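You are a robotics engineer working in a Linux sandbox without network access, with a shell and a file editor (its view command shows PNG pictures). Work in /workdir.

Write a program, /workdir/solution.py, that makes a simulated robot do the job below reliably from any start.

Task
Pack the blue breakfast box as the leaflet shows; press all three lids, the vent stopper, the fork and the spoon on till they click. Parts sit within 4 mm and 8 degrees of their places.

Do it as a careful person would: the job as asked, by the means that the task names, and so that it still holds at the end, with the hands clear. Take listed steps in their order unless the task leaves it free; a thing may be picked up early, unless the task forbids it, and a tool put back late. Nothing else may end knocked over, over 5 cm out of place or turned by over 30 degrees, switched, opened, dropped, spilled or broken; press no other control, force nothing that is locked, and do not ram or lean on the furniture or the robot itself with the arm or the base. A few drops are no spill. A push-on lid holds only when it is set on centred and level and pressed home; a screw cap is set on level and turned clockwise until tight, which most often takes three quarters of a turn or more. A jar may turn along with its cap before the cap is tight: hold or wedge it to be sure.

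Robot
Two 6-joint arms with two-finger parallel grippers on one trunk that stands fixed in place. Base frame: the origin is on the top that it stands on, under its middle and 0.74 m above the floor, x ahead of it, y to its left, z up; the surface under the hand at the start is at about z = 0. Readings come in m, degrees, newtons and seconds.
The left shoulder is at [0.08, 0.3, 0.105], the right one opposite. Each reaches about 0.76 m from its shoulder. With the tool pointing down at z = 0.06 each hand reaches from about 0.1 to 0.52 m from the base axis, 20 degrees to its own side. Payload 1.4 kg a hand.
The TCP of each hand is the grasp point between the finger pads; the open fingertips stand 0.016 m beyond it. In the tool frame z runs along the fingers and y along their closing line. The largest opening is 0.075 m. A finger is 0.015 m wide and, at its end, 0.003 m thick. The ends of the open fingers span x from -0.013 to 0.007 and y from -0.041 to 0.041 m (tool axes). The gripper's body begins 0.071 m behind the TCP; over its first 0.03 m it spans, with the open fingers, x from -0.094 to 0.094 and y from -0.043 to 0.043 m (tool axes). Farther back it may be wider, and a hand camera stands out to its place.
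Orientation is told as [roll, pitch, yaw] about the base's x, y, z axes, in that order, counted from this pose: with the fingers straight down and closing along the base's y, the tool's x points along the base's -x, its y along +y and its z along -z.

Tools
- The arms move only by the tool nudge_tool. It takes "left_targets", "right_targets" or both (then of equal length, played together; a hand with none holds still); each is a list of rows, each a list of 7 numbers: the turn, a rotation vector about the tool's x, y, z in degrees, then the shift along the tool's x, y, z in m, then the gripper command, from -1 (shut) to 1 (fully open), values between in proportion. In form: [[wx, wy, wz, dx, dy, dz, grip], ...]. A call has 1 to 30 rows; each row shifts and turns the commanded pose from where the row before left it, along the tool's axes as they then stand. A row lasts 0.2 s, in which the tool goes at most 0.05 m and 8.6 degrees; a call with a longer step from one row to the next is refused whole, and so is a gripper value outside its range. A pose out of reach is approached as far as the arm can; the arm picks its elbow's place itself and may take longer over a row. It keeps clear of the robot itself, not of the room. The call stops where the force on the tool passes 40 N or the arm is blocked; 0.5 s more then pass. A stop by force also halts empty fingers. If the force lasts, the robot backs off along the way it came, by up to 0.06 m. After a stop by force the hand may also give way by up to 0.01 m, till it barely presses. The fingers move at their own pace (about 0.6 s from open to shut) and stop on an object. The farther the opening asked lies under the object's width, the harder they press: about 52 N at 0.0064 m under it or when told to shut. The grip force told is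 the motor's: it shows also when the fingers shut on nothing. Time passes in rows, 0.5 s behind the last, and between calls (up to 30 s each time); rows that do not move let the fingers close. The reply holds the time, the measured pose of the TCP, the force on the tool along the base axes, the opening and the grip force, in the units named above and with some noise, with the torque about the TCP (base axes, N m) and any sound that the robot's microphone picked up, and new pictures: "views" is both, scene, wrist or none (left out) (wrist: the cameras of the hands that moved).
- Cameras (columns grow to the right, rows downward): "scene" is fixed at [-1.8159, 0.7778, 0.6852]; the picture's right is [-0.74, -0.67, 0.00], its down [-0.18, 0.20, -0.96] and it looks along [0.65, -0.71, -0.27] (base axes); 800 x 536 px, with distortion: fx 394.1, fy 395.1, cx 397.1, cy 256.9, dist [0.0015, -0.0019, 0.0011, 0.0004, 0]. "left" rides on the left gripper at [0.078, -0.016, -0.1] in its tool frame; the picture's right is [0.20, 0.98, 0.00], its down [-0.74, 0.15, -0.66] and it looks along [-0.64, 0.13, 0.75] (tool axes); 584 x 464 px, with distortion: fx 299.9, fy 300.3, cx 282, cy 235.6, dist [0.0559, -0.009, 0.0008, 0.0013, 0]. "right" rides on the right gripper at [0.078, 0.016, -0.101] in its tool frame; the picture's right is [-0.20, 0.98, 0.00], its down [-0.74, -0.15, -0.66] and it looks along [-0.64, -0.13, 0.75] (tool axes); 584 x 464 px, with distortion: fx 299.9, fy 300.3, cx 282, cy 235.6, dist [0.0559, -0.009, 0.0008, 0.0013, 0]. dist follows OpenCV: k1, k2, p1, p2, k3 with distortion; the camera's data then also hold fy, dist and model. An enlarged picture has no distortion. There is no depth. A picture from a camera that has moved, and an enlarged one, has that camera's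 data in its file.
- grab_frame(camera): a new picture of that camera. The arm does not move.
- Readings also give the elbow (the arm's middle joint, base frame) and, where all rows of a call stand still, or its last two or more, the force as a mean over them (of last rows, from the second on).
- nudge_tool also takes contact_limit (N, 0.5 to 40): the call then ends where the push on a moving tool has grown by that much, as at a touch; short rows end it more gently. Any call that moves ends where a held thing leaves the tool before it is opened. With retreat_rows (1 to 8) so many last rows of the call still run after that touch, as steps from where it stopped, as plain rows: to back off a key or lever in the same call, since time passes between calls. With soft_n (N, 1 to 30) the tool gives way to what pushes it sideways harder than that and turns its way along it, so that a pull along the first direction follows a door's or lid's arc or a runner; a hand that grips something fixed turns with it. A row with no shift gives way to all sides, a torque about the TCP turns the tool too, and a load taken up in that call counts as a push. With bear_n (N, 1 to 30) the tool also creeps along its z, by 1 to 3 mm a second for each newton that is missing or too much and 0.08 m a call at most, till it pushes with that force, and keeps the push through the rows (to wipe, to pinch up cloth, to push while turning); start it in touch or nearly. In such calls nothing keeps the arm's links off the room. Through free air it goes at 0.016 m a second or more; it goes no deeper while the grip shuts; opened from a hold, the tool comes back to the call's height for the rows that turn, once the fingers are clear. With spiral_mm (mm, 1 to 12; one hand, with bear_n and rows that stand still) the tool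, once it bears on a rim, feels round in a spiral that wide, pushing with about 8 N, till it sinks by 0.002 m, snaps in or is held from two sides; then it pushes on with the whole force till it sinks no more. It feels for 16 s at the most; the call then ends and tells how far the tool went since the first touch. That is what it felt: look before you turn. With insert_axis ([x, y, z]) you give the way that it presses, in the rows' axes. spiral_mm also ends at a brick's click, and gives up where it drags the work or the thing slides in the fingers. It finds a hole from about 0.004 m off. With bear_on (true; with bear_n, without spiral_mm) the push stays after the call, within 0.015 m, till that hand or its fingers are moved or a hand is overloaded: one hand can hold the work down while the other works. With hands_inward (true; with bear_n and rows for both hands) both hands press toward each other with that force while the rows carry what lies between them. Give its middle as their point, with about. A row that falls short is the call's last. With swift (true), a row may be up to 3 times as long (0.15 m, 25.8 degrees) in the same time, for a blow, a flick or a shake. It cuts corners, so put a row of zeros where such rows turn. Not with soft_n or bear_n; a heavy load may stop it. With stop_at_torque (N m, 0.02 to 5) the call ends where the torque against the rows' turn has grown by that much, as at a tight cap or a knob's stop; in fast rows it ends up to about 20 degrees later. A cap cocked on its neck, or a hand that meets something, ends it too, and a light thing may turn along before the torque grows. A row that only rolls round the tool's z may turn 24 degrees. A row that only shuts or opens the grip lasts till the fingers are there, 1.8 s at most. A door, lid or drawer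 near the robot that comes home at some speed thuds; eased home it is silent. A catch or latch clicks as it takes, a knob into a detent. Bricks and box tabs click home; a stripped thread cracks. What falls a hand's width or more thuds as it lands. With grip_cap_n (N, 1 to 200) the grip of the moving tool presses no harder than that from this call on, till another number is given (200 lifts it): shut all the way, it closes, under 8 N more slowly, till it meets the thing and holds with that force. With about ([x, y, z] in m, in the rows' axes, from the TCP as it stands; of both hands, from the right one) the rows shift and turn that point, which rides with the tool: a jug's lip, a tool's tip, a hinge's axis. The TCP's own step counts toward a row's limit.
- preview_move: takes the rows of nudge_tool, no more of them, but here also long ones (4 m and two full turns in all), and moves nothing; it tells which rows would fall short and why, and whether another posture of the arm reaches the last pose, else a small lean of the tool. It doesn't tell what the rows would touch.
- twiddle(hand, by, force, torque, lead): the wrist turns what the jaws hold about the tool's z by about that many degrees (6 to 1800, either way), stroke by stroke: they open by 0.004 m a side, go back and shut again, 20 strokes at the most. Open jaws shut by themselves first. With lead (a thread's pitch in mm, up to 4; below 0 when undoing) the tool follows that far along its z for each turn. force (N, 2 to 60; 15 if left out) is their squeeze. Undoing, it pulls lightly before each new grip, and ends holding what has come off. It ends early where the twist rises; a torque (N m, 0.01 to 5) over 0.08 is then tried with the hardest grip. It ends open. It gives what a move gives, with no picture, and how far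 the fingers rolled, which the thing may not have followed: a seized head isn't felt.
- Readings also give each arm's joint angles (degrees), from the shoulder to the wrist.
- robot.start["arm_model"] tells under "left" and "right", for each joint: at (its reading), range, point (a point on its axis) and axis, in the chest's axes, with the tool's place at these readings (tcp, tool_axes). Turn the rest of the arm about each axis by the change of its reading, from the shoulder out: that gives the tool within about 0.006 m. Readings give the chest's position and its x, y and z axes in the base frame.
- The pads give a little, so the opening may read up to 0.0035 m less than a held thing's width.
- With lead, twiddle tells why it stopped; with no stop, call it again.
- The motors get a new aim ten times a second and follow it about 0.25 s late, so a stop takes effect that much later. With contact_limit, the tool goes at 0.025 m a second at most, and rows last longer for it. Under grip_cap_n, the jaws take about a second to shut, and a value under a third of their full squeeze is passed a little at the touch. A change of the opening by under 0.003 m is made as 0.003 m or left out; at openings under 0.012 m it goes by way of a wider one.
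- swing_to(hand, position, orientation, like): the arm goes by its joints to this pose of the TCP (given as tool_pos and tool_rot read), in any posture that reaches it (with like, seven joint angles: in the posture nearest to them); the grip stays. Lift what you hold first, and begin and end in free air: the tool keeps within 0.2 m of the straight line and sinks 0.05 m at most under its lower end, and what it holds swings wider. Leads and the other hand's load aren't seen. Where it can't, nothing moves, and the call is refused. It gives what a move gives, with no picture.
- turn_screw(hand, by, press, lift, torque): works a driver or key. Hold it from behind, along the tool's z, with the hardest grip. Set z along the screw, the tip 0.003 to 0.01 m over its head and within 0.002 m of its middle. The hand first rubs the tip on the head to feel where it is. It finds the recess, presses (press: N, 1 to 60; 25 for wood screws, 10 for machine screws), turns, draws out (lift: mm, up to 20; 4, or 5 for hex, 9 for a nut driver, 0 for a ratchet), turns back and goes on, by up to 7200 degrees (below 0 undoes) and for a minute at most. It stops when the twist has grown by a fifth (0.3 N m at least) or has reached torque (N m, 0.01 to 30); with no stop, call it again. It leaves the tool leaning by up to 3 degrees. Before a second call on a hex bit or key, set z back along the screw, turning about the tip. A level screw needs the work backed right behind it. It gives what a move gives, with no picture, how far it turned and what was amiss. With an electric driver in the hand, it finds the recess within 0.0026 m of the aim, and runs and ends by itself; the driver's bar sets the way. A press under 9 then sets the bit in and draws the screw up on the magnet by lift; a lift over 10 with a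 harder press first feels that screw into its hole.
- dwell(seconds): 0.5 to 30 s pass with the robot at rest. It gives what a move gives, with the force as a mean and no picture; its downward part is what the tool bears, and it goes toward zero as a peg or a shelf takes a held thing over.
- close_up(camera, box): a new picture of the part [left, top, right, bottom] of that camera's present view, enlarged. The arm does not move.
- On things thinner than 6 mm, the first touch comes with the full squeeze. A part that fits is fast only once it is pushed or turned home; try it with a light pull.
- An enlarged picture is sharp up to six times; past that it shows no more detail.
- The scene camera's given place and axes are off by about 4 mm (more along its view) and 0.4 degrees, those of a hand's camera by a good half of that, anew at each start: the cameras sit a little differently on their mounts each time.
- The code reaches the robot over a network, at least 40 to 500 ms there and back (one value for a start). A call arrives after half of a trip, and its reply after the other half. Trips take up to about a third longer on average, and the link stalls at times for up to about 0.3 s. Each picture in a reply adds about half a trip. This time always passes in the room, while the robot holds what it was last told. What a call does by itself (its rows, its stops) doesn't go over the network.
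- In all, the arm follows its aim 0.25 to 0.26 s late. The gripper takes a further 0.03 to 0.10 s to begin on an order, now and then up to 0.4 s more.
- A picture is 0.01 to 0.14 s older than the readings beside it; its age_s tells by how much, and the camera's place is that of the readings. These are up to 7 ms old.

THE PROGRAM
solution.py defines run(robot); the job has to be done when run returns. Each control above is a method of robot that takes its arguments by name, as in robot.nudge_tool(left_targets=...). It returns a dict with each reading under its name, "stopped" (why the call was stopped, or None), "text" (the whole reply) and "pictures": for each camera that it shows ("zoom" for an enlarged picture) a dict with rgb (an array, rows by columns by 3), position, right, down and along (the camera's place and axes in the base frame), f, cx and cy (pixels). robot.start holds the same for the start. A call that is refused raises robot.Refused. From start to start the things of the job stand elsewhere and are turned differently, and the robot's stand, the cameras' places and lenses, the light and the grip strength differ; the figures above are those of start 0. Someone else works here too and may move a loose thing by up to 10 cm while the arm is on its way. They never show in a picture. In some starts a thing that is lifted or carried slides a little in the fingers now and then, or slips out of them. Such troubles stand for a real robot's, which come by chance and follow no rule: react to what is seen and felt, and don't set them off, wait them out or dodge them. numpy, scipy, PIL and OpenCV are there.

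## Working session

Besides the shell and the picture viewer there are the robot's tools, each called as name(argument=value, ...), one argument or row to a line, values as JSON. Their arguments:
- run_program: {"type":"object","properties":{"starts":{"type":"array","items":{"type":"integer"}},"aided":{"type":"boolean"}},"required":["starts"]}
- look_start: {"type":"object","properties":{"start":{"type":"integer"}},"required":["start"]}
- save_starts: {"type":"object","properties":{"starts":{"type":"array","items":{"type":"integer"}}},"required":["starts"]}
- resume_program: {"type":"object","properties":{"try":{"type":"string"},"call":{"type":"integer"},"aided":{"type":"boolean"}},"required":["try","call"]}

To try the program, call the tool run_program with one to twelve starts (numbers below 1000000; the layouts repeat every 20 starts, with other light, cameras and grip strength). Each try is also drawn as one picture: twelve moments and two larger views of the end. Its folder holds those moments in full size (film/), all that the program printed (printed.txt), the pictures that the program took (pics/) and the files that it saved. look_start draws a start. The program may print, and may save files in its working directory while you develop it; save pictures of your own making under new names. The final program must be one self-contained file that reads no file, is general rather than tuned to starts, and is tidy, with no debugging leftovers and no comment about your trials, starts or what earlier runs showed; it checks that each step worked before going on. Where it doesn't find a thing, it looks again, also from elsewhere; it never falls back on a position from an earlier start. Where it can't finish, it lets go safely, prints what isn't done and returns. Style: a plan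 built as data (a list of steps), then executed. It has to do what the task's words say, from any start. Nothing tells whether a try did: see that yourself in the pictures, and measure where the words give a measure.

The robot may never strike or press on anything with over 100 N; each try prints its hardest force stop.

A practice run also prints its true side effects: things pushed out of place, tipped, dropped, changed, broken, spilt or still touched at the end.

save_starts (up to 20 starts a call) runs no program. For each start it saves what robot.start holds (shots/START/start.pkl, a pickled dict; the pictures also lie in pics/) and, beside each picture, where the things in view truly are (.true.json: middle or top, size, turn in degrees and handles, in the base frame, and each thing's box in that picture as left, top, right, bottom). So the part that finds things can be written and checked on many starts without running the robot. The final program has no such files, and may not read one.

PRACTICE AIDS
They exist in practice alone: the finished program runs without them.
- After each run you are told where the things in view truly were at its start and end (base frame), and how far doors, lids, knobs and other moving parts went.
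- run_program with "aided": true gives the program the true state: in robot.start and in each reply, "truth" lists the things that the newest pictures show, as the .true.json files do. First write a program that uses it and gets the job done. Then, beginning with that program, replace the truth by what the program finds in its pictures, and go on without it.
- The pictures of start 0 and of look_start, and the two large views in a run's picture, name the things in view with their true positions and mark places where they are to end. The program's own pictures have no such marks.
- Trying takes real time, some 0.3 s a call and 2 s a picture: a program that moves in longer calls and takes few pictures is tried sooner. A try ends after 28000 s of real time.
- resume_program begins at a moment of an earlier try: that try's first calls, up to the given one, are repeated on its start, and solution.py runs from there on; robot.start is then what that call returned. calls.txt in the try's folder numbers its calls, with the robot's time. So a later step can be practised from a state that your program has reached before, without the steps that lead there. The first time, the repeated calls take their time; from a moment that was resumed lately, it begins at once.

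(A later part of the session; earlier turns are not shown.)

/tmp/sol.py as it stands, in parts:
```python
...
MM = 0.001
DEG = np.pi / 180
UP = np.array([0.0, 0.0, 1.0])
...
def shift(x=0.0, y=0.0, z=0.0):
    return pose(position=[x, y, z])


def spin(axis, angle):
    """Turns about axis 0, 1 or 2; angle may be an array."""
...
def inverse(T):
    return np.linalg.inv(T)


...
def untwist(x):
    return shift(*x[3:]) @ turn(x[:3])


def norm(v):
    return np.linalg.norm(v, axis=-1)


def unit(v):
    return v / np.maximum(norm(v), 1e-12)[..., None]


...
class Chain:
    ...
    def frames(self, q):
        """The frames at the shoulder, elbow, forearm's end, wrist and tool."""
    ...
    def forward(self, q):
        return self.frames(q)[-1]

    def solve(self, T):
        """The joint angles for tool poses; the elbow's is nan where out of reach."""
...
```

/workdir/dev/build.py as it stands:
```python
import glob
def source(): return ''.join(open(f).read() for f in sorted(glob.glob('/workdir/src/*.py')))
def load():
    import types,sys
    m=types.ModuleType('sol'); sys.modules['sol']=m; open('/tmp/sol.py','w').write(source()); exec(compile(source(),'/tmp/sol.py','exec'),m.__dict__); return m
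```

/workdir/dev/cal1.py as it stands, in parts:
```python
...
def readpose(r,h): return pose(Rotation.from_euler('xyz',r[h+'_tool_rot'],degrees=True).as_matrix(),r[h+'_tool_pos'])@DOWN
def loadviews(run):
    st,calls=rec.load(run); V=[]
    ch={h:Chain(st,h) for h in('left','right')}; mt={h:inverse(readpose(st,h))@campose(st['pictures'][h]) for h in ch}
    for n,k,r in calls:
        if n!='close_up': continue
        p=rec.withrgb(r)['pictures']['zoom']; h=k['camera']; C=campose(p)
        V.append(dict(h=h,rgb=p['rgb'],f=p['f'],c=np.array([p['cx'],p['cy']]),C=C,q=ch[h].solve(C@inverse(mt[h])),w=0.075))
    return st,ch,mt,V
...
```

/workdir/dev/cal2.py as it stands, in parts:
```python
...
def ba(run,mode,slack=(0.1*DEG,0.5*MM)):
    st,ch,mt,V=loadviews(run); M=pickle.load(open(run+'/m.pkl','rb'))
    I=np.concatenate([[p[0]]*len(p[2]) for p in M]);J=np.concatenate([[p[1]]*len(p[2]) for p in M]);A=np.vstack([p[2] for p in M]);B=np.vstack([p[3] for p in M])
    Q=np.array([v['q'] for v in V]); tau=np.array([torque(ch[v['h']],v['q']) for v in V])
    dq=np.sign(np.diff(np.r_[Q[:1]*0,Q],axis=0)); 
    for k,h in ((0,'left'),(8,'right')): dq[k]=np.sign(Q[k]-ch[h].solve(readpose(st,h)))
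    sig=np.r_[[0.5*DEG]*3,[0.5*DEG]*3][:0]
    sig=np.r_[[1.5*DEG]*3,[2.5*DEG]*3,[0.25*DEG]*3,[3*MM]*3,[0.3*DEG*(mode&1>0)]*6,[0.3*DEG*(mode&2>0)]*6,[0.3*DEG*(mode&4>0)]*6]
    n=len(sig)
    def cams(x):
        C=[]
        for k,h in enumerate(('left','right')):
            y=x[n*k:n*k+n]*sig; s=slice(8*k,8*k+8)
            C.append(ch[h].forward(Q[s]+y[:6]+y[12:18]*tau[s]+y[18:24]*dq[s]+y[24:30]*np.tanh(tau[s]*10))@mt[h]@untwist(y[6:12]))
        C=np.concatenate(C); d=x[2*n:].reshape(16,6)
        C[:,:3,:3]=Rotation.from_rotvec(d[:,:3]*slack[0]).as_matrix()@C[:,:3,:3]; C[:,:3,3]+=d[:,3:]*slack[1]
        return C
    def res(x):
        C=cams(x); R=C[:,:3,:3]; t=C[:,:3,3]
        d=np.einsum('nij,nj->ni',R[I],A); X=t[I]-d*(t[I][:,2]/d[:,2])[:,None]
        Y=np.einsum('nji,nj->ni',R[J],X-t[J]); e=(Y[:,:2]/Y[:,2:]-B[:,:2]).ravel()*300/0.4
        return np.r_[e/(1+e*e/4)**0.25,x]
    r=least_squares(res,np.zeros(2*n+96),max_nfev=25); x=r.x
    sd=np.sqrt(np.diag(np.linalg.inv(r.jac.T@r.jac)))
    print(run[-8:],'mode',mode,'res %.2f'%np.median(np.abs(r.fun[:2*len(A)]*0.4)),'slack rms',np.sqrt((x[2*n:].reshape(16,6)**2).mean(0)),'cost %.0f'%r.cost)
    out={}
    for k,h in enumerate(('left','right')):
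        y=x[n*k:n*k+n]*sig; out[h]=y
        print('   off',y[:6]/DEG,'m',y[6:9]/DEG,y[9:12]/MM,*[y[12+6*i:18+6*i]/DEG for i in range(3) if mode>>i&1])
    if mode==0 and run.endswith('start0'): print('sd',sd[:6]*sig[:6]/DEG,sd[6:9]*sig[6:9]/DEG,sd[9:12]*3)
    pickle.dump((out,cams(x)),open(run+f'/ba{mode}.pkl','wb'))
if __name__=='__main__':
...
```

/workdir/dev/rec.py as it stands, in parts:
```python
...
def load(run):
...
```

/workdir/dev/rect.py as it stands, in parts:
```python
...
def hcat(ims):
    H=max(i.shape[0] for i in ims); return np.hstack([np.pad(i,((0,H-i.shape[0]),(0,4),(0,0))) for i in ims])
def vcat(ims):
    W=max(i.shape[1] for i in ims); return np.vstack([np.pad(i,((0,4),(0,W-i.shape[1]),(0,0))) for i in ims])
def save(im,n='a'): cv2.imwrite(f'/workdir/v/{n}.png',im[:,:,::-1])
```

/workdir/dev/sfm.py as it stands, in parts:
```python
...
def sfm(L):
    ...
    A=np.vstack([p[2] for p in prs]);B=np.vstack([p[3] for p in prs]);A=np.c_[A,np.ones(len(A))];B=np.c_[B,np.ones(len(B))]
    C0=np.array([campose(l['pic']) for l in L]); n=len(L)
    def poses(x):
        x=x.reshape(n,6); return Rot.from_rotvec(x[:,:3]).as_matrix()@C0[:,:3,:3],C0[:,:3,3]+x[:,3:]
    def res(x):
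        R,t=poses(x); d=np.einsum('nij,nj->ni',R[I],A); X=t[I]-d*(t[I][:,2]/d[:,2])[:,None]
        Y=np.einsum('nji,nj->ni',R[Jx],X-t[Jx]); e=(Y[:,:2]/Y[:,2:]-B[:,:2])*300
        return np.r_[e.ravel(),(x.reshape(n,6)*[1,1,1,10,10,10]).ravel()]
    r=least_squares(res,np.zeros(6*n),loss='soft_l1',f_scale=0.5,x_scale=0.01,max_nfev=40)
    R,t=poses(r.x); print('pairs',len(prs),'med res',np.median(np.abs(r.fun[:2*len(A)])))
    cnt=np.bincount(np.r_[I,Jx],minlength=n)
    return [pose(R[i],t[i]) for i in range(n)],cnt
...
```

```bash
cd /workdir/dev; python - <<'E'
import re
s=open('cal2.py').read()
s=s.replace("[0.3*DEG*(mode&4>0)]*6]","[0.3*DEG*(mode&4>0)]*6,np.r_[0.01,0.005,0.005,0.005,0.01]*(mode&8>0)]")
s=s.replace("""        d=np.einsum('nij,nj->ni',R[I],A);""","""        K=np.array([x[30:35]*sig[30:],x[n+30:n+35]*sig[30:]])
        def fix(A,I):
            k=K[I//8]; a=A[:,:2]; return np.c_[a*(1+k[:,:1]+k[:,1:2]*[1,-1]+k[:,4:]*(a*a).sum(1)[:,None])+k[:,2:4],A[:,2]]
        d=np.einsum('nij,nj->ni',R[I],fix(A,I));""").replace("-B[:,:2]).ravel()","-fix(B,J)[:,:2]).ravel()")
s=s.replace("e/(1+e*e/4)**0.25","np.sign(e)*np.sqrt(4*np.log1p(e*e/4))")
s=s.replace("if mode>>i&1])","if mode>>i&1],y[30:]*300 if mode&8 else '')")
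s=s.replace("    out={}\n","    out={}; e=np.abs(r.fun[:2*len(A)]).reshape(-1,2).max(1); print('   bad pairs',[(i,j,int(n_)) for i,j,_,_,n_ in M if np.median(e[(I==i)&(J==j)])>1.8])\n")
s=s.replace("max_nfev=25","max_nfev=40")
open('cal2.py','w').write(s)
E
export OMP_NUM_THREADS=1 OPENBLAS_NUM_THREADS=1; time python cal2.py 0,8,9 ../runs/008_start{0,2,5,15}
```

```text
8_start0 mode 0 res 0.20 slack rms [1.84 2.91 1.13 1.17 1.48 1.34] cost 2798
   bad pairs [(4, 2, 17), (6, 4, 12), (11, 6, 12), (12, 6, 10), (15, 10, 14)]
   off [-1.99  0.29  0.93 -0.47 -1.89 -0.32] m [-0.27  0.02 -0.03] [ 1.95  3.62 -0.97] 
   off [-0.87 -0.16  1.97  1.49  1.87  2.41] m [-0.27 -0.12 -0.04] [-1.98  0.12 -6.29] 
sd [0.09 0.07 0.44 0.45 0.04 0.26] [0.04 0.17 0.19] [0.61 0.3  1.96]
8_start0 mode 8 res 0.20 slack rms [1.79 2.69 1.14 1.08 1.7  1.4 ] cost 2777
   bad pairs [(4, 2, 17), (6, 4, 12), (11, 6, 12), (12, 6, 10), (15, 10, 14)]
   off [-2.02  0.12  1.03 -0.52 -1.94 -0.33] m [-0.32  0.01 -0.05] [ 2.94  3.24 -3.39] [-2.09 -0.15 -0.89 -0.07  0.56]
   off [-0.88 -0.14  1.77  1.68  1.89  2.41] m [-0.25 -0.11 -0.02] [-2.46 -0.17 -3.67] [1.61 0.   0.47 0.28 0.5 ]
8_start0 mode 9 res 0.20 slack rms [1.76 2.53 0.99 1.05 1.56 1.34] cost 2754
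   bad pairs [(4, 2, 17), (6, 4, 12), (11, 6, 12), (12, 6, 10), (15, 10, 14)]
   off [-2.03 -0.33  0.16 -0.02 -1.93 -0.3 ] m [-0.11  0.02 -0.04] [ 2.78  3.59 -4.12] [ 0.    0.07  0.1   0.5   0.48 -0.47] [-4.67 -0.27 -1.13 -0.5   0.43]
   off [-0.83 -0.37  0.72  1.87  1.87  2.41] m [-0.12 -0.12 -0.03] [-2.46 -0.01 -4.24] [-0.    0.04  0.21  0.2   0.26 -0.35] [ 0.37 -0.05  0.64  0.22  0.41]
8_start2 mode 0 res 0.16 slack rms [2.34 3.98 1.17 1.18 1.76 1.47] cost 2150
   bad pairs [(3, 1, 10), (10, 4, 21), (15, 10, 10)]
   off [-1.23 -0.05  0.46 -0.67 -0.73 -0.35] m [-0.05  0.22  0.26] [-3.67  2.53 -7.51] 
   off [-1.12 -0.21  2.13 -0.09 -0.57  1.74] m [ 0.14 -0.06  0.01] [-2.17 -1.65 -3.7 ] 
8_start2 mode 8 res 0.16 slack rms [2.26 3.62 1.18 1.01 1.69 1.64] cost 2123
   bad pairs [(3, 1, 10), (10, 4, 21), (15, 10, 10)]
   off [-1.2   0.01  0.24 -0.51 -0.75 -0.29] m [-0.07  0.21  0.26] [-3.89  2.3  -6.72] [ 0.32  0.07  0.19 -0.15  0.77]
   off [-1.11 -0.15  1.91  0.08 -0.52  1.73] m [ 0.15 -0.04  0.03] [-2.44 -2.01 -2.06] [1.05 0.05 0.27 0.15 0.51]
8_start2 mode 9 res 0.17 slack rms [2.26 3.41 1.06 0.72 1.4  1.25] cost 2091
   bad pairs [(3, 1, 10), (10, 4, 21), (15, 10, 10)]
   off [-1.22 -0.37 -0.41 -0.03 -0.73 -0.24] m [0.04 0.19 0.24] [-4.18  2.51 -6.34] [-0.    0.06  0.04  0.63  0.25 -0.53] [-1.59 -0.02  0.09 -0.44  0.69]
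   off [-1.14 -0.53  0.68  0.61 -0.57  1.66] m [ 0.24 -0.03  0.03] [-1.99 -1.81 -1.29] [-0.    0.07  0.15  0.68  0.18 -0.46] [-0.83 -0.03  0.33 -0.14  0.43]
8_start5 mode 0 res 0.20 slack rms [2.91 4.94 1.4  1.26 1.56 1.4 ] cost 2543
   bad pairs [(3, 1, 12), (3, 2, 11), (5, 2, 14)]
   off [-0.74 -0.08  0.24 -1.07 -1.14 -1.97] m [-0.    0.16  0.1 ] [ 1.03 -1.76 -1.71] 
   off [-0.51  0.06  1.56 -1.87 -1.01 -1.03] m [ 0.15 -0.03 -0.03] [-0.49  1.45 -4.14] 
8_start5 mode 8 res 0.20 slack rms [2.75 4.62 1.48 1.07 1.53 1.42] cost 2508
   bad pairs [(3, 1, 12), (3, 2, 11), (5, 2, 14)]
   off [-0.68 -0.16  0.29 -1.12 -1.14 -1.92] m [-0.05  0.19  0.12] [ 1.37 -1.48 -2.35] [-0.3  -0.15 -0.27 -0.6   0.47]
   off [-0.46  0.02  1.4  -1.7  -0.92 -0.97] m [ 0.16 -0.    0.01] [-1.62  0.59 -3.22] [ 0.33 -0.05  1.17  0.54  0.64]
8_start5 mode 9 res 0.20 slack rms [2.67 4.32 1.21 0.82 1.22 1.08] cost 2464
   bad pairs [(3, 1, 12), (3, 2, 11), (5, 2, 14)]
   off [-0.64 -0.79 -0.73 -0.3  -1.13 -1.87] m [0.09 0.19 0.13] [ 1.07 -1.17 -2.25] [ 0.    0.1   0.09  0.46  0.34 -0.57] [-3.42 -0.33 -0.57 -1.02  0.3 ]
   off [-0.39 -0.21  0.24 -1.36 -0.95 -1.02] m [0.33 0.01 0.01] [-0.98  0.66 -2.08] [-0.    0.04  0.17  0.65  0.37 -0.85] [-0.56 -0.11  0.87  0.42  0.56]
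_start15 mode 0 res 0.18 slack rms [1.61 2.21 1.08 1.47 1.79 1.12] cost 1658
   bad pairs [(2, 0, 10)]
   off [-0.29 -0.11  0.71  0.81  0.32  1.26] m [-0.19 -0.13 -0.12] [ 1.5   1.73 -7.29] 
   off [ 0.32 -0.24  1.35  0.8   1.18 -0.91] m [-0.27  0.16  0.1 ] [ 0.67  0.37 -5.25] 
_start15 mode 8 res 0.18 slack rms [1.57 1.95 1.1  1.36 1.75 1.05] cost 1645
   bad pairs [(2, 0, 10)]
   off [-0.26 -0.06  0.61  0.87  0.31  1.29] m [-0.18 -0.14 -0.13] [ 1.18  1.67 -6.11] [0.92 0.05 0.33 0.04 0.56]
   off [ 0.31 -0.16  1.24  0.87  1.19 -0.93] m [-0.27  0.15  0.1 ] [ 0.76  0.19 -4.1 ] [ 1.    0.01 -0.06  0.07  0.21]
_start15 mode 9 res 0.17 slack rms [1.55 1.84 1.09 1.02 1.65 1.17] cost 1615
   bad pairs [(2, 0, 10)]
   off [-0.26 -0.49 -0.28  1.41  0.34  1.32] m [-0.08 -0.15 -0.13] [ 1.18  1.94 -6.1 ] [ 0.    0.06  0.1   0.36  0.25 -0.14] [-1.41 -0.08  0.15 -0.21  0.52]
   off [ 0.35 -0.59  0.38  1.32  1.19 -0.94] m [-0.17  0.17  0.11] [ 0.74  0.16 -5.07] [-0.    0.07  0.12  0.21  0.25 -0.07] [-1.62 -0.1   0.1  -0.01  0.14]
real	0m30.263s
user	0m29.956s
sys	0m0.287s
```

```bash
cd /workdir/dev; sed -i "s/^    pickle.dump((out,cams(x))/    if mode\&16: print((x[2*n:].reshape(16,6)*[.1,.1,.1,.5,.5,.5]).T)\n    pickle.dump((out,cams(x))/" cal2.py; export OMP_NUM_THREADS=1 OPENBLAS_NUM_THREADS=1; python cal2.py 16 ../runs/008_start{0,2,5,15} | grep -v "bad\|off"
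```

```text
8_start0 mode 16 res 0.20 slack rms [1.84 2.91 1.13 1.17 1.48 1.34] cost 2798
[[-0.19 -0.3   0.19  0.25  0.26  0.24 -0.06 -0.13  0.33  0.13  0.03 -0.08 -0.02 -0.08  0.19 -0.05]
 [-0.1  -0.14 -0.1  -0.49 -0.51 -0.07 -0.04 -0.76 -0.08  0.03 -0.07 -0.44 -0.16  0.03  0.01 -0.11]
 [-0.11 -0.01  0.08 -0.2   0.03  0.1   0.1   0.13  0.18 -0.08  0.04  0.08 -0.06  0.04 -0.13 -0.2 ]
 [ 0.42 -0.41  0.8   0.18 -1.27  0.17  0.46 -0.37  1.   -0.55  0.54 -0.67 -0.14  0.32  0.1  -0.56]
 [-0.15 -0.13 -0.32  1.16 -0.04 -0.41  0.44 -0.89  0.28 -0.54 -0.18 -1.31  0.1   1.44 -0.68  1.2 ]
 [-0.47 -0.75 -0.18 -0.09 -0.81 -1.01  0.88  1.61 -0.28 -0.48 -0.05  0.64 -0.36 -0.06  0.47 -0.5 ]]
8_start2 mode 16 res 0.16 slack rms [2.34 3.98 1.17 1.18 1.76 1.47] cost 2150
[[-0.31 -0.32  0.13  0.17  0.19  0.33 -0.15 -0.16  0.36  0.3  -0.05 -0.18 -0.17 -0.26  0.19  0.21]
 [-0.02 -0.11 -0.16 -0.62 -0.51 -0.14 -0.05 -0.77 -0.02 -0.04 -0.2  -0.67 -0.56 -0.06 -0.09 -0.65]
 [-0.1   0.01  0.17 -0.21 -0.06  0.    0.16  0.11  0.12 -0.16 -0.03  0.15 -0.01 -0.02 -0.17 -0.05]
 [ 0.88 -0.47  0.15 -0.02 -0.95  0.06  0.73 -0.39  0.52 -0.64  0.56 -0.41 -1.18  0.34  0.43  0.4 ]
 [ 0.14 -0.09 -0.09  1.45  0.4  -0.92  0.54 -1.1   0.56 -0.26 -0.14 -1.62 -0.21  1.21 -1.21  1.34]
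 [-1.03 -0.14  0.06  0.25 -1.25 -0.6   0.61  1.24 -1.26 -0.3   0.07  0.57 -0.43 -0.83  0.18  0.88]]
8_start5 mode 16 res 0.20 slack rms [2.91 4.94 1.4  1.26 1.56 1.4 ] cost 2543
[[-0.32 -0.29  0.06  0.01 -0.04  0.28 -0.15 -0.29  0.48  0.36 -0.15 -0.46 -0.32 -0.44  0.25  0.14]
 [ 0.06 -0.04 -0.08 -0.72 -0.64 -0.05  0.03 -0.61 -0.15 -0.17 -0.23 -0.9  -0.71 -0.08 -0.1  -1.07]
 [-0.16  0.07  0.1  -0.17  0.03  0.03  0.15  0.11  0.15 -0.08  0.02  0.26 -0.01 -0.14 -0.19 -0.23]
 [ 0.78 -0.96  0.56  0.51 -0.92  0.25  0.27 -0.51  0.13  0.41  0.35 -0.6  -1.35  0.24  0.69  0.13]
 [-0.31  0.1  -0.12  1.27  0.95 -1.21  0.34 -1.09  0.52 -0.09 -0.55 -0.69  0.1   1.   -1.16  0.94]
 [-1.09 -0.4   0.03  0.3  -0.31 -0.99  0.41  1.   -0.66 -0.64  0.01  0.02 -0.86 -0.4   1.39  0.73]]
_start15 mode 16 res 0.18 slack rms [1.61 2.21 1.08 1.47 1.79 1.12] cost 1658
[[-0.24 -0.29  0.07 -0.    0.15  0.17 -0.19 -0.1   0.2   0.17 -0.14  0.01 -0.14 -0.19  0.13  0.01]
 [-0.01 -0.03 -0.   -0.5  -0.34 -0.08 -0.02 -0.35  0.07 -0.05 -0.08 -0.32 -0.34  0.04  0.01 -0.24]
 [-0.1   0.14 -0.03  0.01 -0.01 -0.04  0.15  0.03  0.14 -0.11 -0.2   0.09  0.12  0.09 -0.14 -0.11]
 [ 1.25 -1.13  0.69 -0.61 -0.96  0.62  0.15 -0.02  0.92 -0.8   0.32  0.2  -1.14  0.79 -0.07 -0.22]
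 [-0.18  0.38 -0.53  1.66 -0.49 -1.13  1.01 -1.27  0.3  -0.35  0.56 -1.45  0.19  0.95 -0.8   1.14]
 [-0.54 -0.65 -0.07  0.36 -1.05 -0.38  0.54  0.76 -0.91 -0.57 -0.5   0.45 -0.19 -0.02  0.28  0.55]]
```

```bash
cd /workdir/dev; cat > cal2.py <<'E'
from cal1 import *
def torque(ch,q):
    sh,el,en,wr,to=ch.frames(q)
    P=[sh[:3,3],sh[:3,3],el[:3,3],en[:3,3],wr[:3,3],wr[:3,3]]; A=[UP,sh[:3,1],el[:3,1],en[:3,1],(en@spin(1,0))[:3,0],wr[:3,2]]
    hand=(to@[-0.01,0,-0.11,1])[:3]; g=-UP*9.8
    return np.array([A[j]@(np.cross(hand-P[j],g)*0.9+(np.cross(en[:3,3]-P[j],g)*0.9 if j<3 else 0)+(np.cross(el[:3,3]-P[j],g)*1.2 if j<2 else 0)) for j in range(6)])
G=dict(o=np.r_[[1.5*DEG]*3,[2.5*DEG]*3],m=np.r_[[0.25*DEG]*3,[3*MM]*3],s=np.r_[0,[0.3*DEG]*2,[0.8*DEG]*3],d=np.r_[[0.3*DEG]*6],p=np.r_[[0.3*DEG]*6],g=np.r_[[0.01]*6],
 b=np.r_[[0.6*DEG]*2,0,[1*MM]*3],k=np.r_[0.005,0.002,0.003,0.003,0.005,0],l=np.r_[[1*MM]*3,0,0,0])
def ba(run,mode,slack=(0.1*DEG,0.5*MM)):
    st,ch,mt,V=loadviews(run); M=pickle.load(open(run+'/m.pkl','rb')); M=[m for m in M if m[4]>=18]
    I=np.concatenate([[p[0]]*len(p[2]) for p in M]);J=np.concatenate([[p[1]]*len(p[2]) for p in M]);A=np.vstack([p[2] for p in M]);B=np.vstack([p[3] for p in M])
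    Q=np.array([v['q'] for v in V]); tau=np.array([torque(ch[v['h']],v['q']) for v in V])
    dq=np.sign(np.diff(np.r_[Q[:1]*0,Q],axis=0)); 
    for k,h in ((0,'left'),(8,'right')): dq[k]=np.sign(Q[k]-ch[h].solve(readpose(st,h)))
    keys=[k for k in G if k in mode]; n=6*len(keys)
    def par(x,k):
        y={c:np.zeros(6) for c in G}; y.update({c:x[n*k+6*i:n*k+6*i+6]*G[c] for i,c in enumerate(keys)}); return y
    def cams(x):
        C=[]
        for k,h in enumerate(('left','right')):
            y=par(x,k); s=slice(8*k,8*k+8); Bs=shift(*ch[h].base[:2])
            C.append(Bs@untwist(y['b'])@inverse(Bs)@ch[h].forward(Q[s]+y['o']+y['s']*tau[s]+y['d']*dq[s]+y['p']*np.tanh(tau[s]*10)+y['g']*(Q[s]-Q[s].mean(0)))@mt[h]@untwist(y['m']))
        C=np.concatenate(C); d=x[2*n:].reshape(16,6)
        C[:,:3,:3]=Rotation.from_rotvec(d[:,:3]*slack[0]).as_matrix()@C[:,:3,:3]; C[:,:3,3]+=d[:,3:]*slack[1]
        return C
    def res(x):
        C=cams(x); R=C[:,:3,:3]; t=C[:,:3,3]
        K=np.array([par(x,0)['k'][:5],par(x,1)['k'][:5]])
        def fix(A,I):
            k=K[I//8]; a=A[:,:2]; return np.c_[a*(1+k[:,:1]+k[:,1:2]*[1,-1]+k[:,4:]*(a*a).sum(1)[:,None])+k[:,2:4],A[:,2]]
        d=np.einsum('nij,nj->ni',R[I],fix(A,I)); X=t[I]-d*(t[I][:,2]/d[:,2])[:,None]
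        Y=np.einsum('nji,nj->ni',R[J],X-t[J]); e=(Y[:,:2]/Y[:,2:]-fix(B,J)[:,:2]).ravel()*300/0.4
        return np.r_[np.sign(e)*np.sqrt(4*np.log1p(e*e/4)),x]
    r=least_squares(res,np.zeros(2*n+96),max_nfev=40); x=r.x
    print(run[-8:],mode,'res %.2f'%np.median(np.abs(r.fun[:2*len(A)]*0.4)),'slack',np.sqrt((x[2*n:].reshape(16,6)**2).mean(0)),'cost %.0f'%r.cost)
    out={}
    for k,h in enumerate(('left','right')):
        y=par(x,k); out[h]=y
        if 'V' in mode: print('  ',*[c+str(y[c]/(np.r_[[DEG]*3,[MM]*3] if c in 'mb' else 1/300 if c=='k' else 0.01 if c=='g' else DEG)) for c in keys])
    if 'S' in mode: print((x[2*n:].reshape(16,6)*[.1,.1,.1,.5,.5,.5]).T)
    pickle.dump((out,cams(x)),open(run+f'/ba.pkl','wb'))
if __name__=='__main__':
    for run in sys.argv[2:]:
        for m in sys.argv[1].split(','): ba(run,m)
E
export OMP_NUM_THREADS=1 OPENBLAS_NUM_THREADS=1; python cal2.py om,ombV,ombs,ombd,ombp,ombg,ombk ../runs/008_start{2,5,15}
```

```text
8_start2 om res 0.16 slack [2.3  3.97 1.18 1.18 1.75 1.45] cost 1752
8_start2 ombV res 0.15 slack [1.04 1.49 0.92 1.17 1.21 1.03] cost 1555
   o[-1.24  0.48 -0.03 -0.15 -0.66 -0.44] m[-0.19  0.15  0.21 -4.06  1.84 -7.03] b[-0.09 -0.89 -0.   -0.09  0.62 -2.69]
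   o[-0.95  0.5   1.21  0.77 -0.51  1.85] m[-0.05  0.05  0.09 -1.58 -2.92 -2.45] b[ 0.26 -0.86 -0.    0.09 -0.62 -3.17]
8_start2 ombs res 0.15 slack [0.45 0.97 0.86 0.63 0.91 0.65] cost 1492
8_start2 ombd res 0.15 slack [0.78 1.32 1.06 1.1  1.19 0.91] cost 1542
8_start2 ombp res 0.15 slack [0.36 0.68 0.84 0.82 0.72 0.8 ] cost 1490
8_start2 ombg res 0.15 slack [0.36 0.79 0.8  0.55 0.79 0.68] cost 1486
8_start2 ombk res 0.15 slack [0.9  1.35 0.84 1.09 1.15 1.01] cost 1544
8_start5 om res 0.19 slack [2.89 4.92 1.4  1.28 1.58 1.41] cost 1511
8_start5 ombV res 0.18 slack [1.15 1.94 0.81 1.38 0.99 1.1 ] cost 1184
   o[-0.95  0.49 -0.35 -0.48 -1.2  -2.02] m[-0.12  0.08  0.03  0.77 -2.51 -1.44] b[-0.3  -0.8  -0.   -0.06  0.53 -3.09]
   o[-0.42  1.01  0.88 -1.1  -0.99 -0.78] m[-0.13  0.13  0.09  0.29  0.03 -2.19] b[ 0.17 -1.39  0.    0.06 -0.53 -2.19]
8_start5 ombs res 0.17 slack [0.46 0.87 0.78 0.85 0.67 0.77] cost 1114
8_start5 ombd res 0.18 slack [0.9  1.49 1.   1.4  1.03 0.94] cost 1165
8_start5 ombp res 0.17 slack [0.48 0.63 0.78 0.89 0.54 0.58] cost 1109
8_start5 ombg res 0.17 slack [0.46 0.83 0.7  0.67 0.59 0.86] cost 1111
8_start5 ombk res 0.18 slack [1.11 1.88 0.87 1.33 0.97 0.99] cost 1174
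_start15 om res 0.17 slack [1.55 2.18 1.09 1.47 1.7  1.12] cost 1308
_start15 ombV res 0.17 slack [1.14 1.24 1.08 1.25 1.38 0.97] cost 1251
   o[-0.21  0.22 -0.05  1.6   0.32  1.23] m[-0.27 -0.17 -0.15  1.08  1.56 -5.77] b[-0.12 -0.53 -0.    0.01 -0.85 -3.37]
   o[ 0.33  0.01  0.59  1.53  1.15 -0.93] m[-0.32  0.16  0.1   0.99  0.25 -4.06] b[ 0.02 -0.31 -0.   -0.01  0.85 -2.87]
_start15 ombs res 0.17 slack [0.65 0.83 1.06 0.67 1.23 0.81] cost 1199
_start15 ombd res 0.17 slack [0.63 1.19 1.14 1.12 1.28 0.82] cost 1231
_start15 ombp res 0.17 slack [0.42 0.71 1.04 1.02 0.96 0.68] cost 1193
_start15 ombg res 0.17 slack [0.58 0.44 1.   0.49 1.09 0.91] cost 1188
_start15 ombk res 0.17 slack [1.06 1.11 1.07 1.2  1.34 0.92] cost 1244
```

```bash
cd /workdir/dev; sed -i "s/b=np.r_\[\[0.6\*DEG\]\*2,0,\[1\*MM\]\*3\]/b=np.r_[[0.8*DEG]*2,0,[1*MM]*2,4*MM]/" cal2.py; export OMP_NUM_THREADS=1 OPENBLAS_NUM_THREADS=1; (python cal2.py ombsV ../runs/008_start{0,1,2,3,4,5,9,15} > /tmp/a.txt &  python cal2.py ombpV,ombsp ../runs/008_start{0,2,5,15} >/tmp/b.txt; wait); cat /tmp/a.txt /tmp/b.txt
```

```text
8_start0 ombsV res 0.18 slack [0.64 0.61 0.65 0.62 1.03 0.59] cost 986
   o[-1.69  0.62 -0.    1.13 -1.69 -0.33] m[-0.08  0.12  0.06  1.71  3.49  1.33] s[ 0.    0.05 -0.05 -0.76  0.83 -0.06] b[ 0.16 -1.11  0.   -0.1  -1.29 -5.54]
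   o[-0.68  0.03  0.5   3.11  1.88  2.44] m[-0.09 -0.14 -0.07 -1.2   0.19 -2.5 ] s[ 0.    0.04  0.01 -0.17  0.61 -0.32] b[ 0.15 -0.56  0.    0.1   1.29 -4.79]
8_start1 ombsV res 0.21 slack [0.9  0.73 1.16 0.66 0.83 0.81] cost 1694
   o[-1.27  0.49  0.2   3.03 -2.31 -2.9 ] m[ 0.04 -0.03 -0.07  0.32 -0.31 -0.63] s[ 0.    0.07 -0.15 -0.14  0.8   0.35] b[-0.06 -1.08  0.   -0.07  0.91 -8.57]
   o[-0.3   0.19  0.18  4.42 -1.2   1.56] m[ 0.07 -0.18 -0.18  2.36  0.27 -0.55] s[-0.    0.05 -0.03 -0.75  0.58 -1.25] b[  0.09  -0.63   0.     0.07  -0.91 -10.56]
8_start2 ombsV res 0.15 slack [0.42 0.76 0.86 0.59 0.78 0.61] cost 1485
   o[-1.15  0.18 -0.3   1.04 -0.6  -0.41] m[-0.05  0.21  0.27 -4.34  2.15 -3.3 ] s[-0.    0.08 -0.12 -0.32  0.37 -0.  ] b[-0.02 -1.06  0.   -0.09 -0.41 -4.06]
   o[-1.04  0.24  0.61  2.01 -0.58  1.8 ] m[ 0.06 -0.02  0.03 -1.14 -2.54  0.76] s[-0.    0.07 -0.08 -0.25  0.28  0.16] b[ 0.16 -1.01 -0.    0.09  0.41 -5.5 ]
8_start3 ombsV res 0.20 slack [1.14 0.91 1.26 0.88 1.02 0.86] cost 1221
   o[-2.42  0.58 -1.   -0.91 -1.58 -0.68] m[0.1  0.22 0.17 0.53 1.15 0.14] s[ 0.    0.07 -0.27 -1.6   0.85 -1.74] b[-0.35 -1.1   0.   -0.2   0.29 -5.88]
   o[-2.29  0.32 -0.11  2.22 -2.66  0.65] m[ 0.02  0.2   0.15  1.66  2.24 -2.67] s[ 0.    0.1  -0.1  -0.49  0.48  0.36] b[-0.28 -1.17 -0.    0.2  -0.29 -5.33]
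8_start4 ombsV res 0.21 slack [1.09 0.79 0.89 0.71 0.95 0.86] cost 1786
   o[-1.58  0.41 -0.7  -2.33 -0.45  0.85] m[ 0.3  -0.04 -0.01 -0.62  2.38  0.33] s[ 0.    0.05 -0.16 -1.3   0.72 -1.17] b[-0.37 -0.63 -0.   -0.11 -2.31 -4.27]
   o[-1.    0.1  -0.24 -0.1   0.42 -5.2 ] m[-0.1  -0.05 -0.13  0.67 -1.79 -2.69] s[-0.    0.07 -0.11 -0.26  0.99  0.31] b[ 0.1  -0.84  0.    0.11  2.31 -1.8 ]
8_start5 ombsV res 0.17 slack [0.45 0.66 0.78 0.79 0.58 0.67] cost 1106
   o[-0.85  0.24 -0.31  1.07 -1.14 -2.01] m[ 0.08  0.18  0.12  0.42 -2.02  1.93] s[-0.    0.07 -0.26 -0.7   0.53 -0.02] b[-0.23 -0.98 -0.   -0.06 -0.51 -5.85]
   o[-0.5   0.67  0.57  0.13 -1.07 -0.83] m[0.06 0.02 0.   0.48 0.39 1.08] s[-0.    0.07 -0.1  -0.63  0.47 -0.21] b[ 0.07 -1.55  0.    0.06  0.51 -3.73]
8_start9 ombsV res 0.19 slack [0.46 0.57 0.96 0.55 0.65 0.56] cost 1050
   o[ 0.31  0.3   0.86  2.29  2.17 -2.49] m[ 0.12  0.11  0.09 -1.27  0.05 -1.19] s[-0.    0.06 -0.13 -0.67 -0.03 -0.71] b[ 0.01 -1.08 -0.    0.03  0.78 -7.13]
   o[0.49 0.19 0.36 2.92 1.54 1.56] m[-0.06 -0.21 -0.15 -0.62 -1.57  0.46] s[-0.    0.07 -0.14  0.09  0.67  0.63] b[ 0.21 -0.91 -0.   -0.03 -0.78 -4.72]
_start15 ombsV res 0.17 slack [0.58 0.55 1.05 0.46 1.02 0.76] cost 1189
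   o[-0.13  0.15 -0.74  3.03  0.37  1.23] m[-0.11 -0.08 -0.07  0.76  1.98 -3.38] s[-0.    0.05 -0.1  -0.58  0.44  0.49] b[-0.07 -0.71  0.    0.01 -1.94 -7.1 ]
   o[ 0.28 -0.17  0.03  2.74  1.1  -0.95] m[-0.13  0.09  0.04  1.24  0.6  -1.12] s[-0.    0.06 -0.07 -0.39  0.48  0.31] b[-0.05 -0.49  0.   -0.01  1.94 -5.08]
8_start0 ombpV res 0.17 slack [0.64 0.63 0.65 0.68 0.92 0.47] cost 982
   o[-1.7   0.64  0.09  0.66 -1.68 -0.39] m[-0.23  0.05 -0.    1.76  3.36  1.28] p[-0.    0.29  0.   -0.01  0.26  0.01] b[ 0.17 -1.14  0.   -0.1  -1.13 -4.52]
   o[-0.65  0.08  0.68  2.77  1.85  2.42] m[-0.19 -0.14 -0.07 -1.14 -0.01 -2.69] p[ 0.    0.18  0.03  0.14  0.21 -0.04] b[ 0.13 -0.57  0.    0.1   1.13 -4.15]
8_start0 ombsp res 0.17 slack [0.62 0.53 0.64 0.68 0.93 0.45] cost 978
8_start2 ombpV res 0.15 slack [0.36 0.61 0.84 0.68 0.69 0.71] cost 1483
   o[-1.13  0.33 -0.6   0.63 -0.58 -0.42] m[-0.24  0.2   0.26 -4.43  1.95 -4.11] p[-0.    0.29 -0.02  0.05  0.01  0.04] b[-0.02 -1.08  0.   -0.09 -0.22 -3.92]
   o[-1.06  0.36  0.55  1.48 -0.6   1.81] m[-0.12 -0.01  0.04 -1.09 -2.81  0.02] p[ 0.    0.29  0.02  0.13 -0.02  0.07] b[ 0.14 -1.03 -0.    0.09  0.22 -4.78]
8_start2 ombsp res 0.15 slack [0.32 0.45 0.83 0.44 0.6  0.48] cost 1472
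8_start5 ombpV res 0.17 slack [0.46 0.61 0.78 0.75 0.58 0.49] cost 1103
   o[-0.81  0.31 -0.95  0.41 -1.11 -2.  ] m[-0.09  0.16  0.11  0.37 -2.25  1.37] p[ 0.    0.33 -0.04 -0.02  0.09  0.03] b[-0.21 -1.   -0.   -0.06 -0.25 -4.4 ]
   o[-0.52  0.75  0.5  -0.46 -1.1  -0.84] m[-0.1   0.03  0.    0.57  0.08  0.45] p[ 0.    0.31  0.02 -0.02  0.09 -0.01] b[ 0.04 -1.55 -0.    0.06  0.25 -2.38]
8_start5 ombsp res 0.17 slack [0.34 0.24 0.78 0.51 0.45 0.37] cost 1093
_start15 ombpV res 0.17 slack [0.45 0.57 1.02 0.76 0.82 0.65] cost 1185
   o[-0.12  0.19 -0.88  2.64  0.39  1.24] m[-0.21 -0.09 -0.07  0.64  1.75 -3.29] p[-0.    0.25 -0.04 -0.03  0.12  0.11] b[-0.06 -0.73 -0.    0.01 -1.75 -5.8 ]
   o[ 0.26 -0.06 -0.18  2.48  1.08 -0.93] m[-0.2   0.08  0.03  1.38  0.37 -1.27] p[ 0.    0.25 -0.01  0.01  0.18  0.1 ] b[-0.06 -0.52  0.   -0.01  1.75 -4.51]
_start15 ombsp res 0.17 slack [0.5  0.46 1.02 0.57 0.87 0.61] cost 1179
```

```bash
cd /workdir/dev; python - <<'E'
from rect import *
D=pickle.load(open('../runs/006_start7/log.pkl','rb'))['log']; E=pickle.load(open('../runs/007_start7/log.pkl','rb'))['log']
print([(d['tag'],d['pic']['rgb'].shape,d['pic']['f']) for d in D[:8]+E[9:]])
f=lambda d:cv2.resize(((d['pic']['rgb']/255.)**0.6*255).astype(np.uint8),None,fx=0.85,fy=0.85,interpolation=cv2.INTER_AREA)
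save(vcat([hcat([f(D[i]) for i in (0,4,6)]),hcat([f(E[i]) for i in (9,10,11)])]))
E
```

```text
[('fing', (462, 584, 3), 307.6), ('fing', (462, 584, 3), 307.6), ('fing', (462, 584, 3), 307.6), ('fing', (462, 584, 3), 307.6), ('fing', (462, 584, 3), 307.6), ('fing', (462, 584, 3), 307.6), ('fing', (462, 584, 3), 307.6), ('fing', (462, 584, 3), 307.6), ('grip', (462, 584, 3), 710.2), ('grip', (462, 584, 3), 1645.4), ('grip', (462, 584, 3), 712.9), ('grip', (462, 584, 3), 1629.6)]
```

View /workdir/v/a.png

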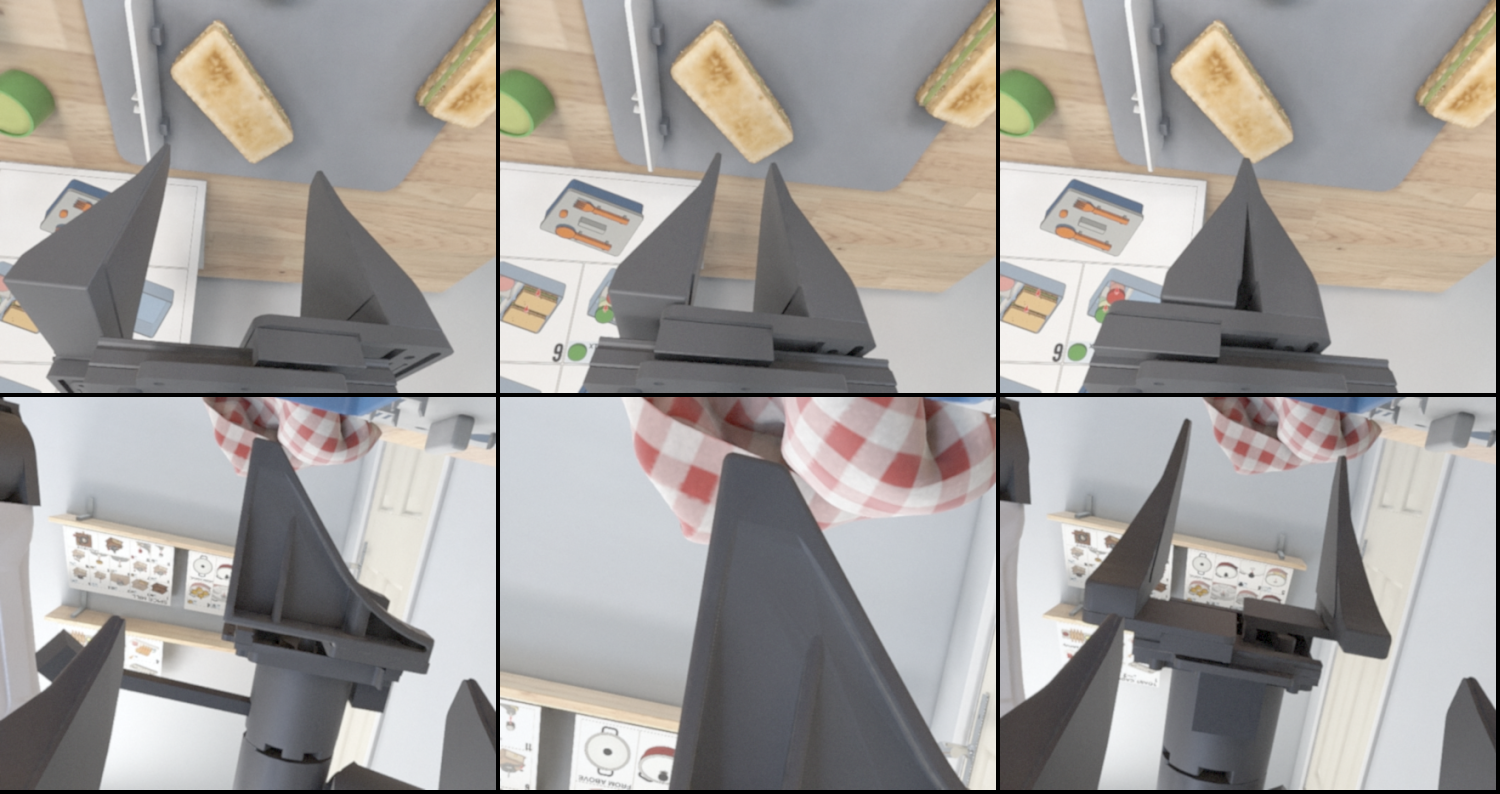

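```bash
cd /workdir; cat > src/c_shape.py <<'E'


# -------------------------------------------------------------------- shapes

def block(x, y, z):
    """The corners of a cuboid; each argument holds its two bounds."""
    return np.array([(a, b, c) for a in x for b in y for c in z], float)


def ring(length, width, radius, z, x=0.0, y=0.0, steps=4):
    """The outline of a rounded rectangle at height z."""
    angle = (np.arange(4)[:, None] + np.linspace(0, 1, steps + 1)).ravel() * np.pi / 2
    corner = np.repeat([[1, 1], [-1, 1], [-1, -1], [1, -1]], steps + 1, axis=0)
    flat = corner * [length / 2 - radius, width / 2 - radius] + radius * np.c_[np.cos(angle), np.sin(angle)]
    return np.c_[flat + [x, y], np.full(len(flat), z)]


def oval(length, width, z, x=0.0, y=0.0, steps=32):
    angle = np.arange(steps) * 2 * np.pi / steps
    return np.c_[x + length / 2 * np.cos(angle), y + width / 2 * np.sin(angle), np.full(steps, z)]


def lathe(*levels, steps=32):
    """A round solid from its (diameter, height) levels."""
    return np.vstack([oval(d, d, z, steps=steps) for d, z in levels])


class Shape:
    """A union of convex solids, with sample points along the edges that show.

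    The edges are those of the outline solids, if these are given apart, and
    those of the loops, which are drawn on faces that look up.
    """

    def __init__(self, solids, outline=None, loops=(), spacing=3.0):
        self.solids = [s * MM for s in solids]
        self.planes = [np.unique(ConvexHull(s).equations.round(6), axis=0) for s in self.solids]
        self.corners = np.vstack(self.solids)
        self.low, self.high = self.corners.min(0), self.corners.max(0)
        self.middle, self.radius = (self.low + self.high) / 2, norm(self.high - self.low) / 2
        edges = [(a, b, UP, UP) for loop in loops for a, b in zip(loop, np.roll(loop, 1, axis=0))]
        for solid in solids if outline is None else outline:
            hull = ConvexHull(solid)
            normal = hull.equations[:, :3]
            edges += [(*solid[np.delete(hull.simplices[i], k)], normal[i], normal[j])
                      for (i, k), j in np.ndenumerate(hull.neighbors) if i < j and normal[i] @ normal[j] < 0.9999]
        a, b, first, second = np.moveaxis(np.array(edges), 1, 0)
        count = np.ceil(norm(b - a) / spacing).astype(int)
        edge = np.repeat(np.arange(len(a)), count)
        share = np.concatenate([(np.arange(n) + 0.5) / n for n in count if n])
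        self.points = (a[edge] + share[:, None] * (b - a)[edge]) * MM
        self.tangents = unit(b - a)[edge]
        self.faces = np.stack([first[edge], second[edge]])
        self.lengths = norm(b - a)[edge] / count[edge] * MM
        bend = (first * second).sum(1)[edge]
        self.sharp = (bend < 0.8) | (bend > 0.9999)

    def distance(self, points):
        """How far points lie outside; less than the truth near corners."""
        return np.min([(points @ p[:, :3].T + p[:, 3]).max(-1) for p in self.planes], axis=0)

    def hides(self, eye, points, grow):
        """Whether the shape, grown by a margin, lies between eye and each point."""
        hidden = np.zeros(len(points), bool)
        near = np.flatnonzero(norm(np.cross(unit(points - eye), self.middle - eye)) < self.radius + 2 * abs(grow))
        for p in self.planes if len(near) else ():
            start = p[:, :3] @ eye + p[:, 3] - grow
            gain = start - (points[near] @ p[:, :3].T + p[:, 3] - grow)
            crossing = start / np.where(gain == 0, 1e-12, gain)
            enter = np.where(gain >= 0, crossing, 0).max(1).clip(0)
            hidden[near] |= enter < np.where(gain < 0, crossing, 1).min(1).clip(None, 1)
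        return hidden

    def edges(self, eye):
        """The samples that show from eye, their outward ways, and which bound the whole shape."""
        facing = (self.faces * (eye - self.points)).sum(-1) > 0
        rim = facing[0] != facing[1]
        shown = np.flatnonzero(rim | (facing[0] & self.sharp))
        shown = shown[~self.hides(eye, self.points[shown], -0.2 * MM)]
        ray = self.points[shown] - eye
        outward = unit(np.cross(ray, self.tangents[shown]))
        outward *= np.where((outward * self.faces[:, shown].sum(0)).sum(1) < 0, -1, 1)[:, None]
        return shown, outward, rim[shown] & ~self.hides(eye, eye + 3 * (ray + 0.8 * MM * outward), 0)
E
cd dev; python - <<'E'
from rect import *
D=pickle.load(open('../runs/006_start7/log.pkl','rb'))['log']; E=pickle.load(open('../runs/007_start7/log.pkl','rb'))['log']
f=lambda d:((d['pic']['rgb']/255.)**0.9*255).astype(np.uint8)
save(vcat([hcat([f(D[i]) for i in (15,16,17)]),hcat([f(E[i]) for i in (6,7,8)]),hcat([f(D[i]) for i in (18,19,12)])]))
E
```

```text
(no output)
```

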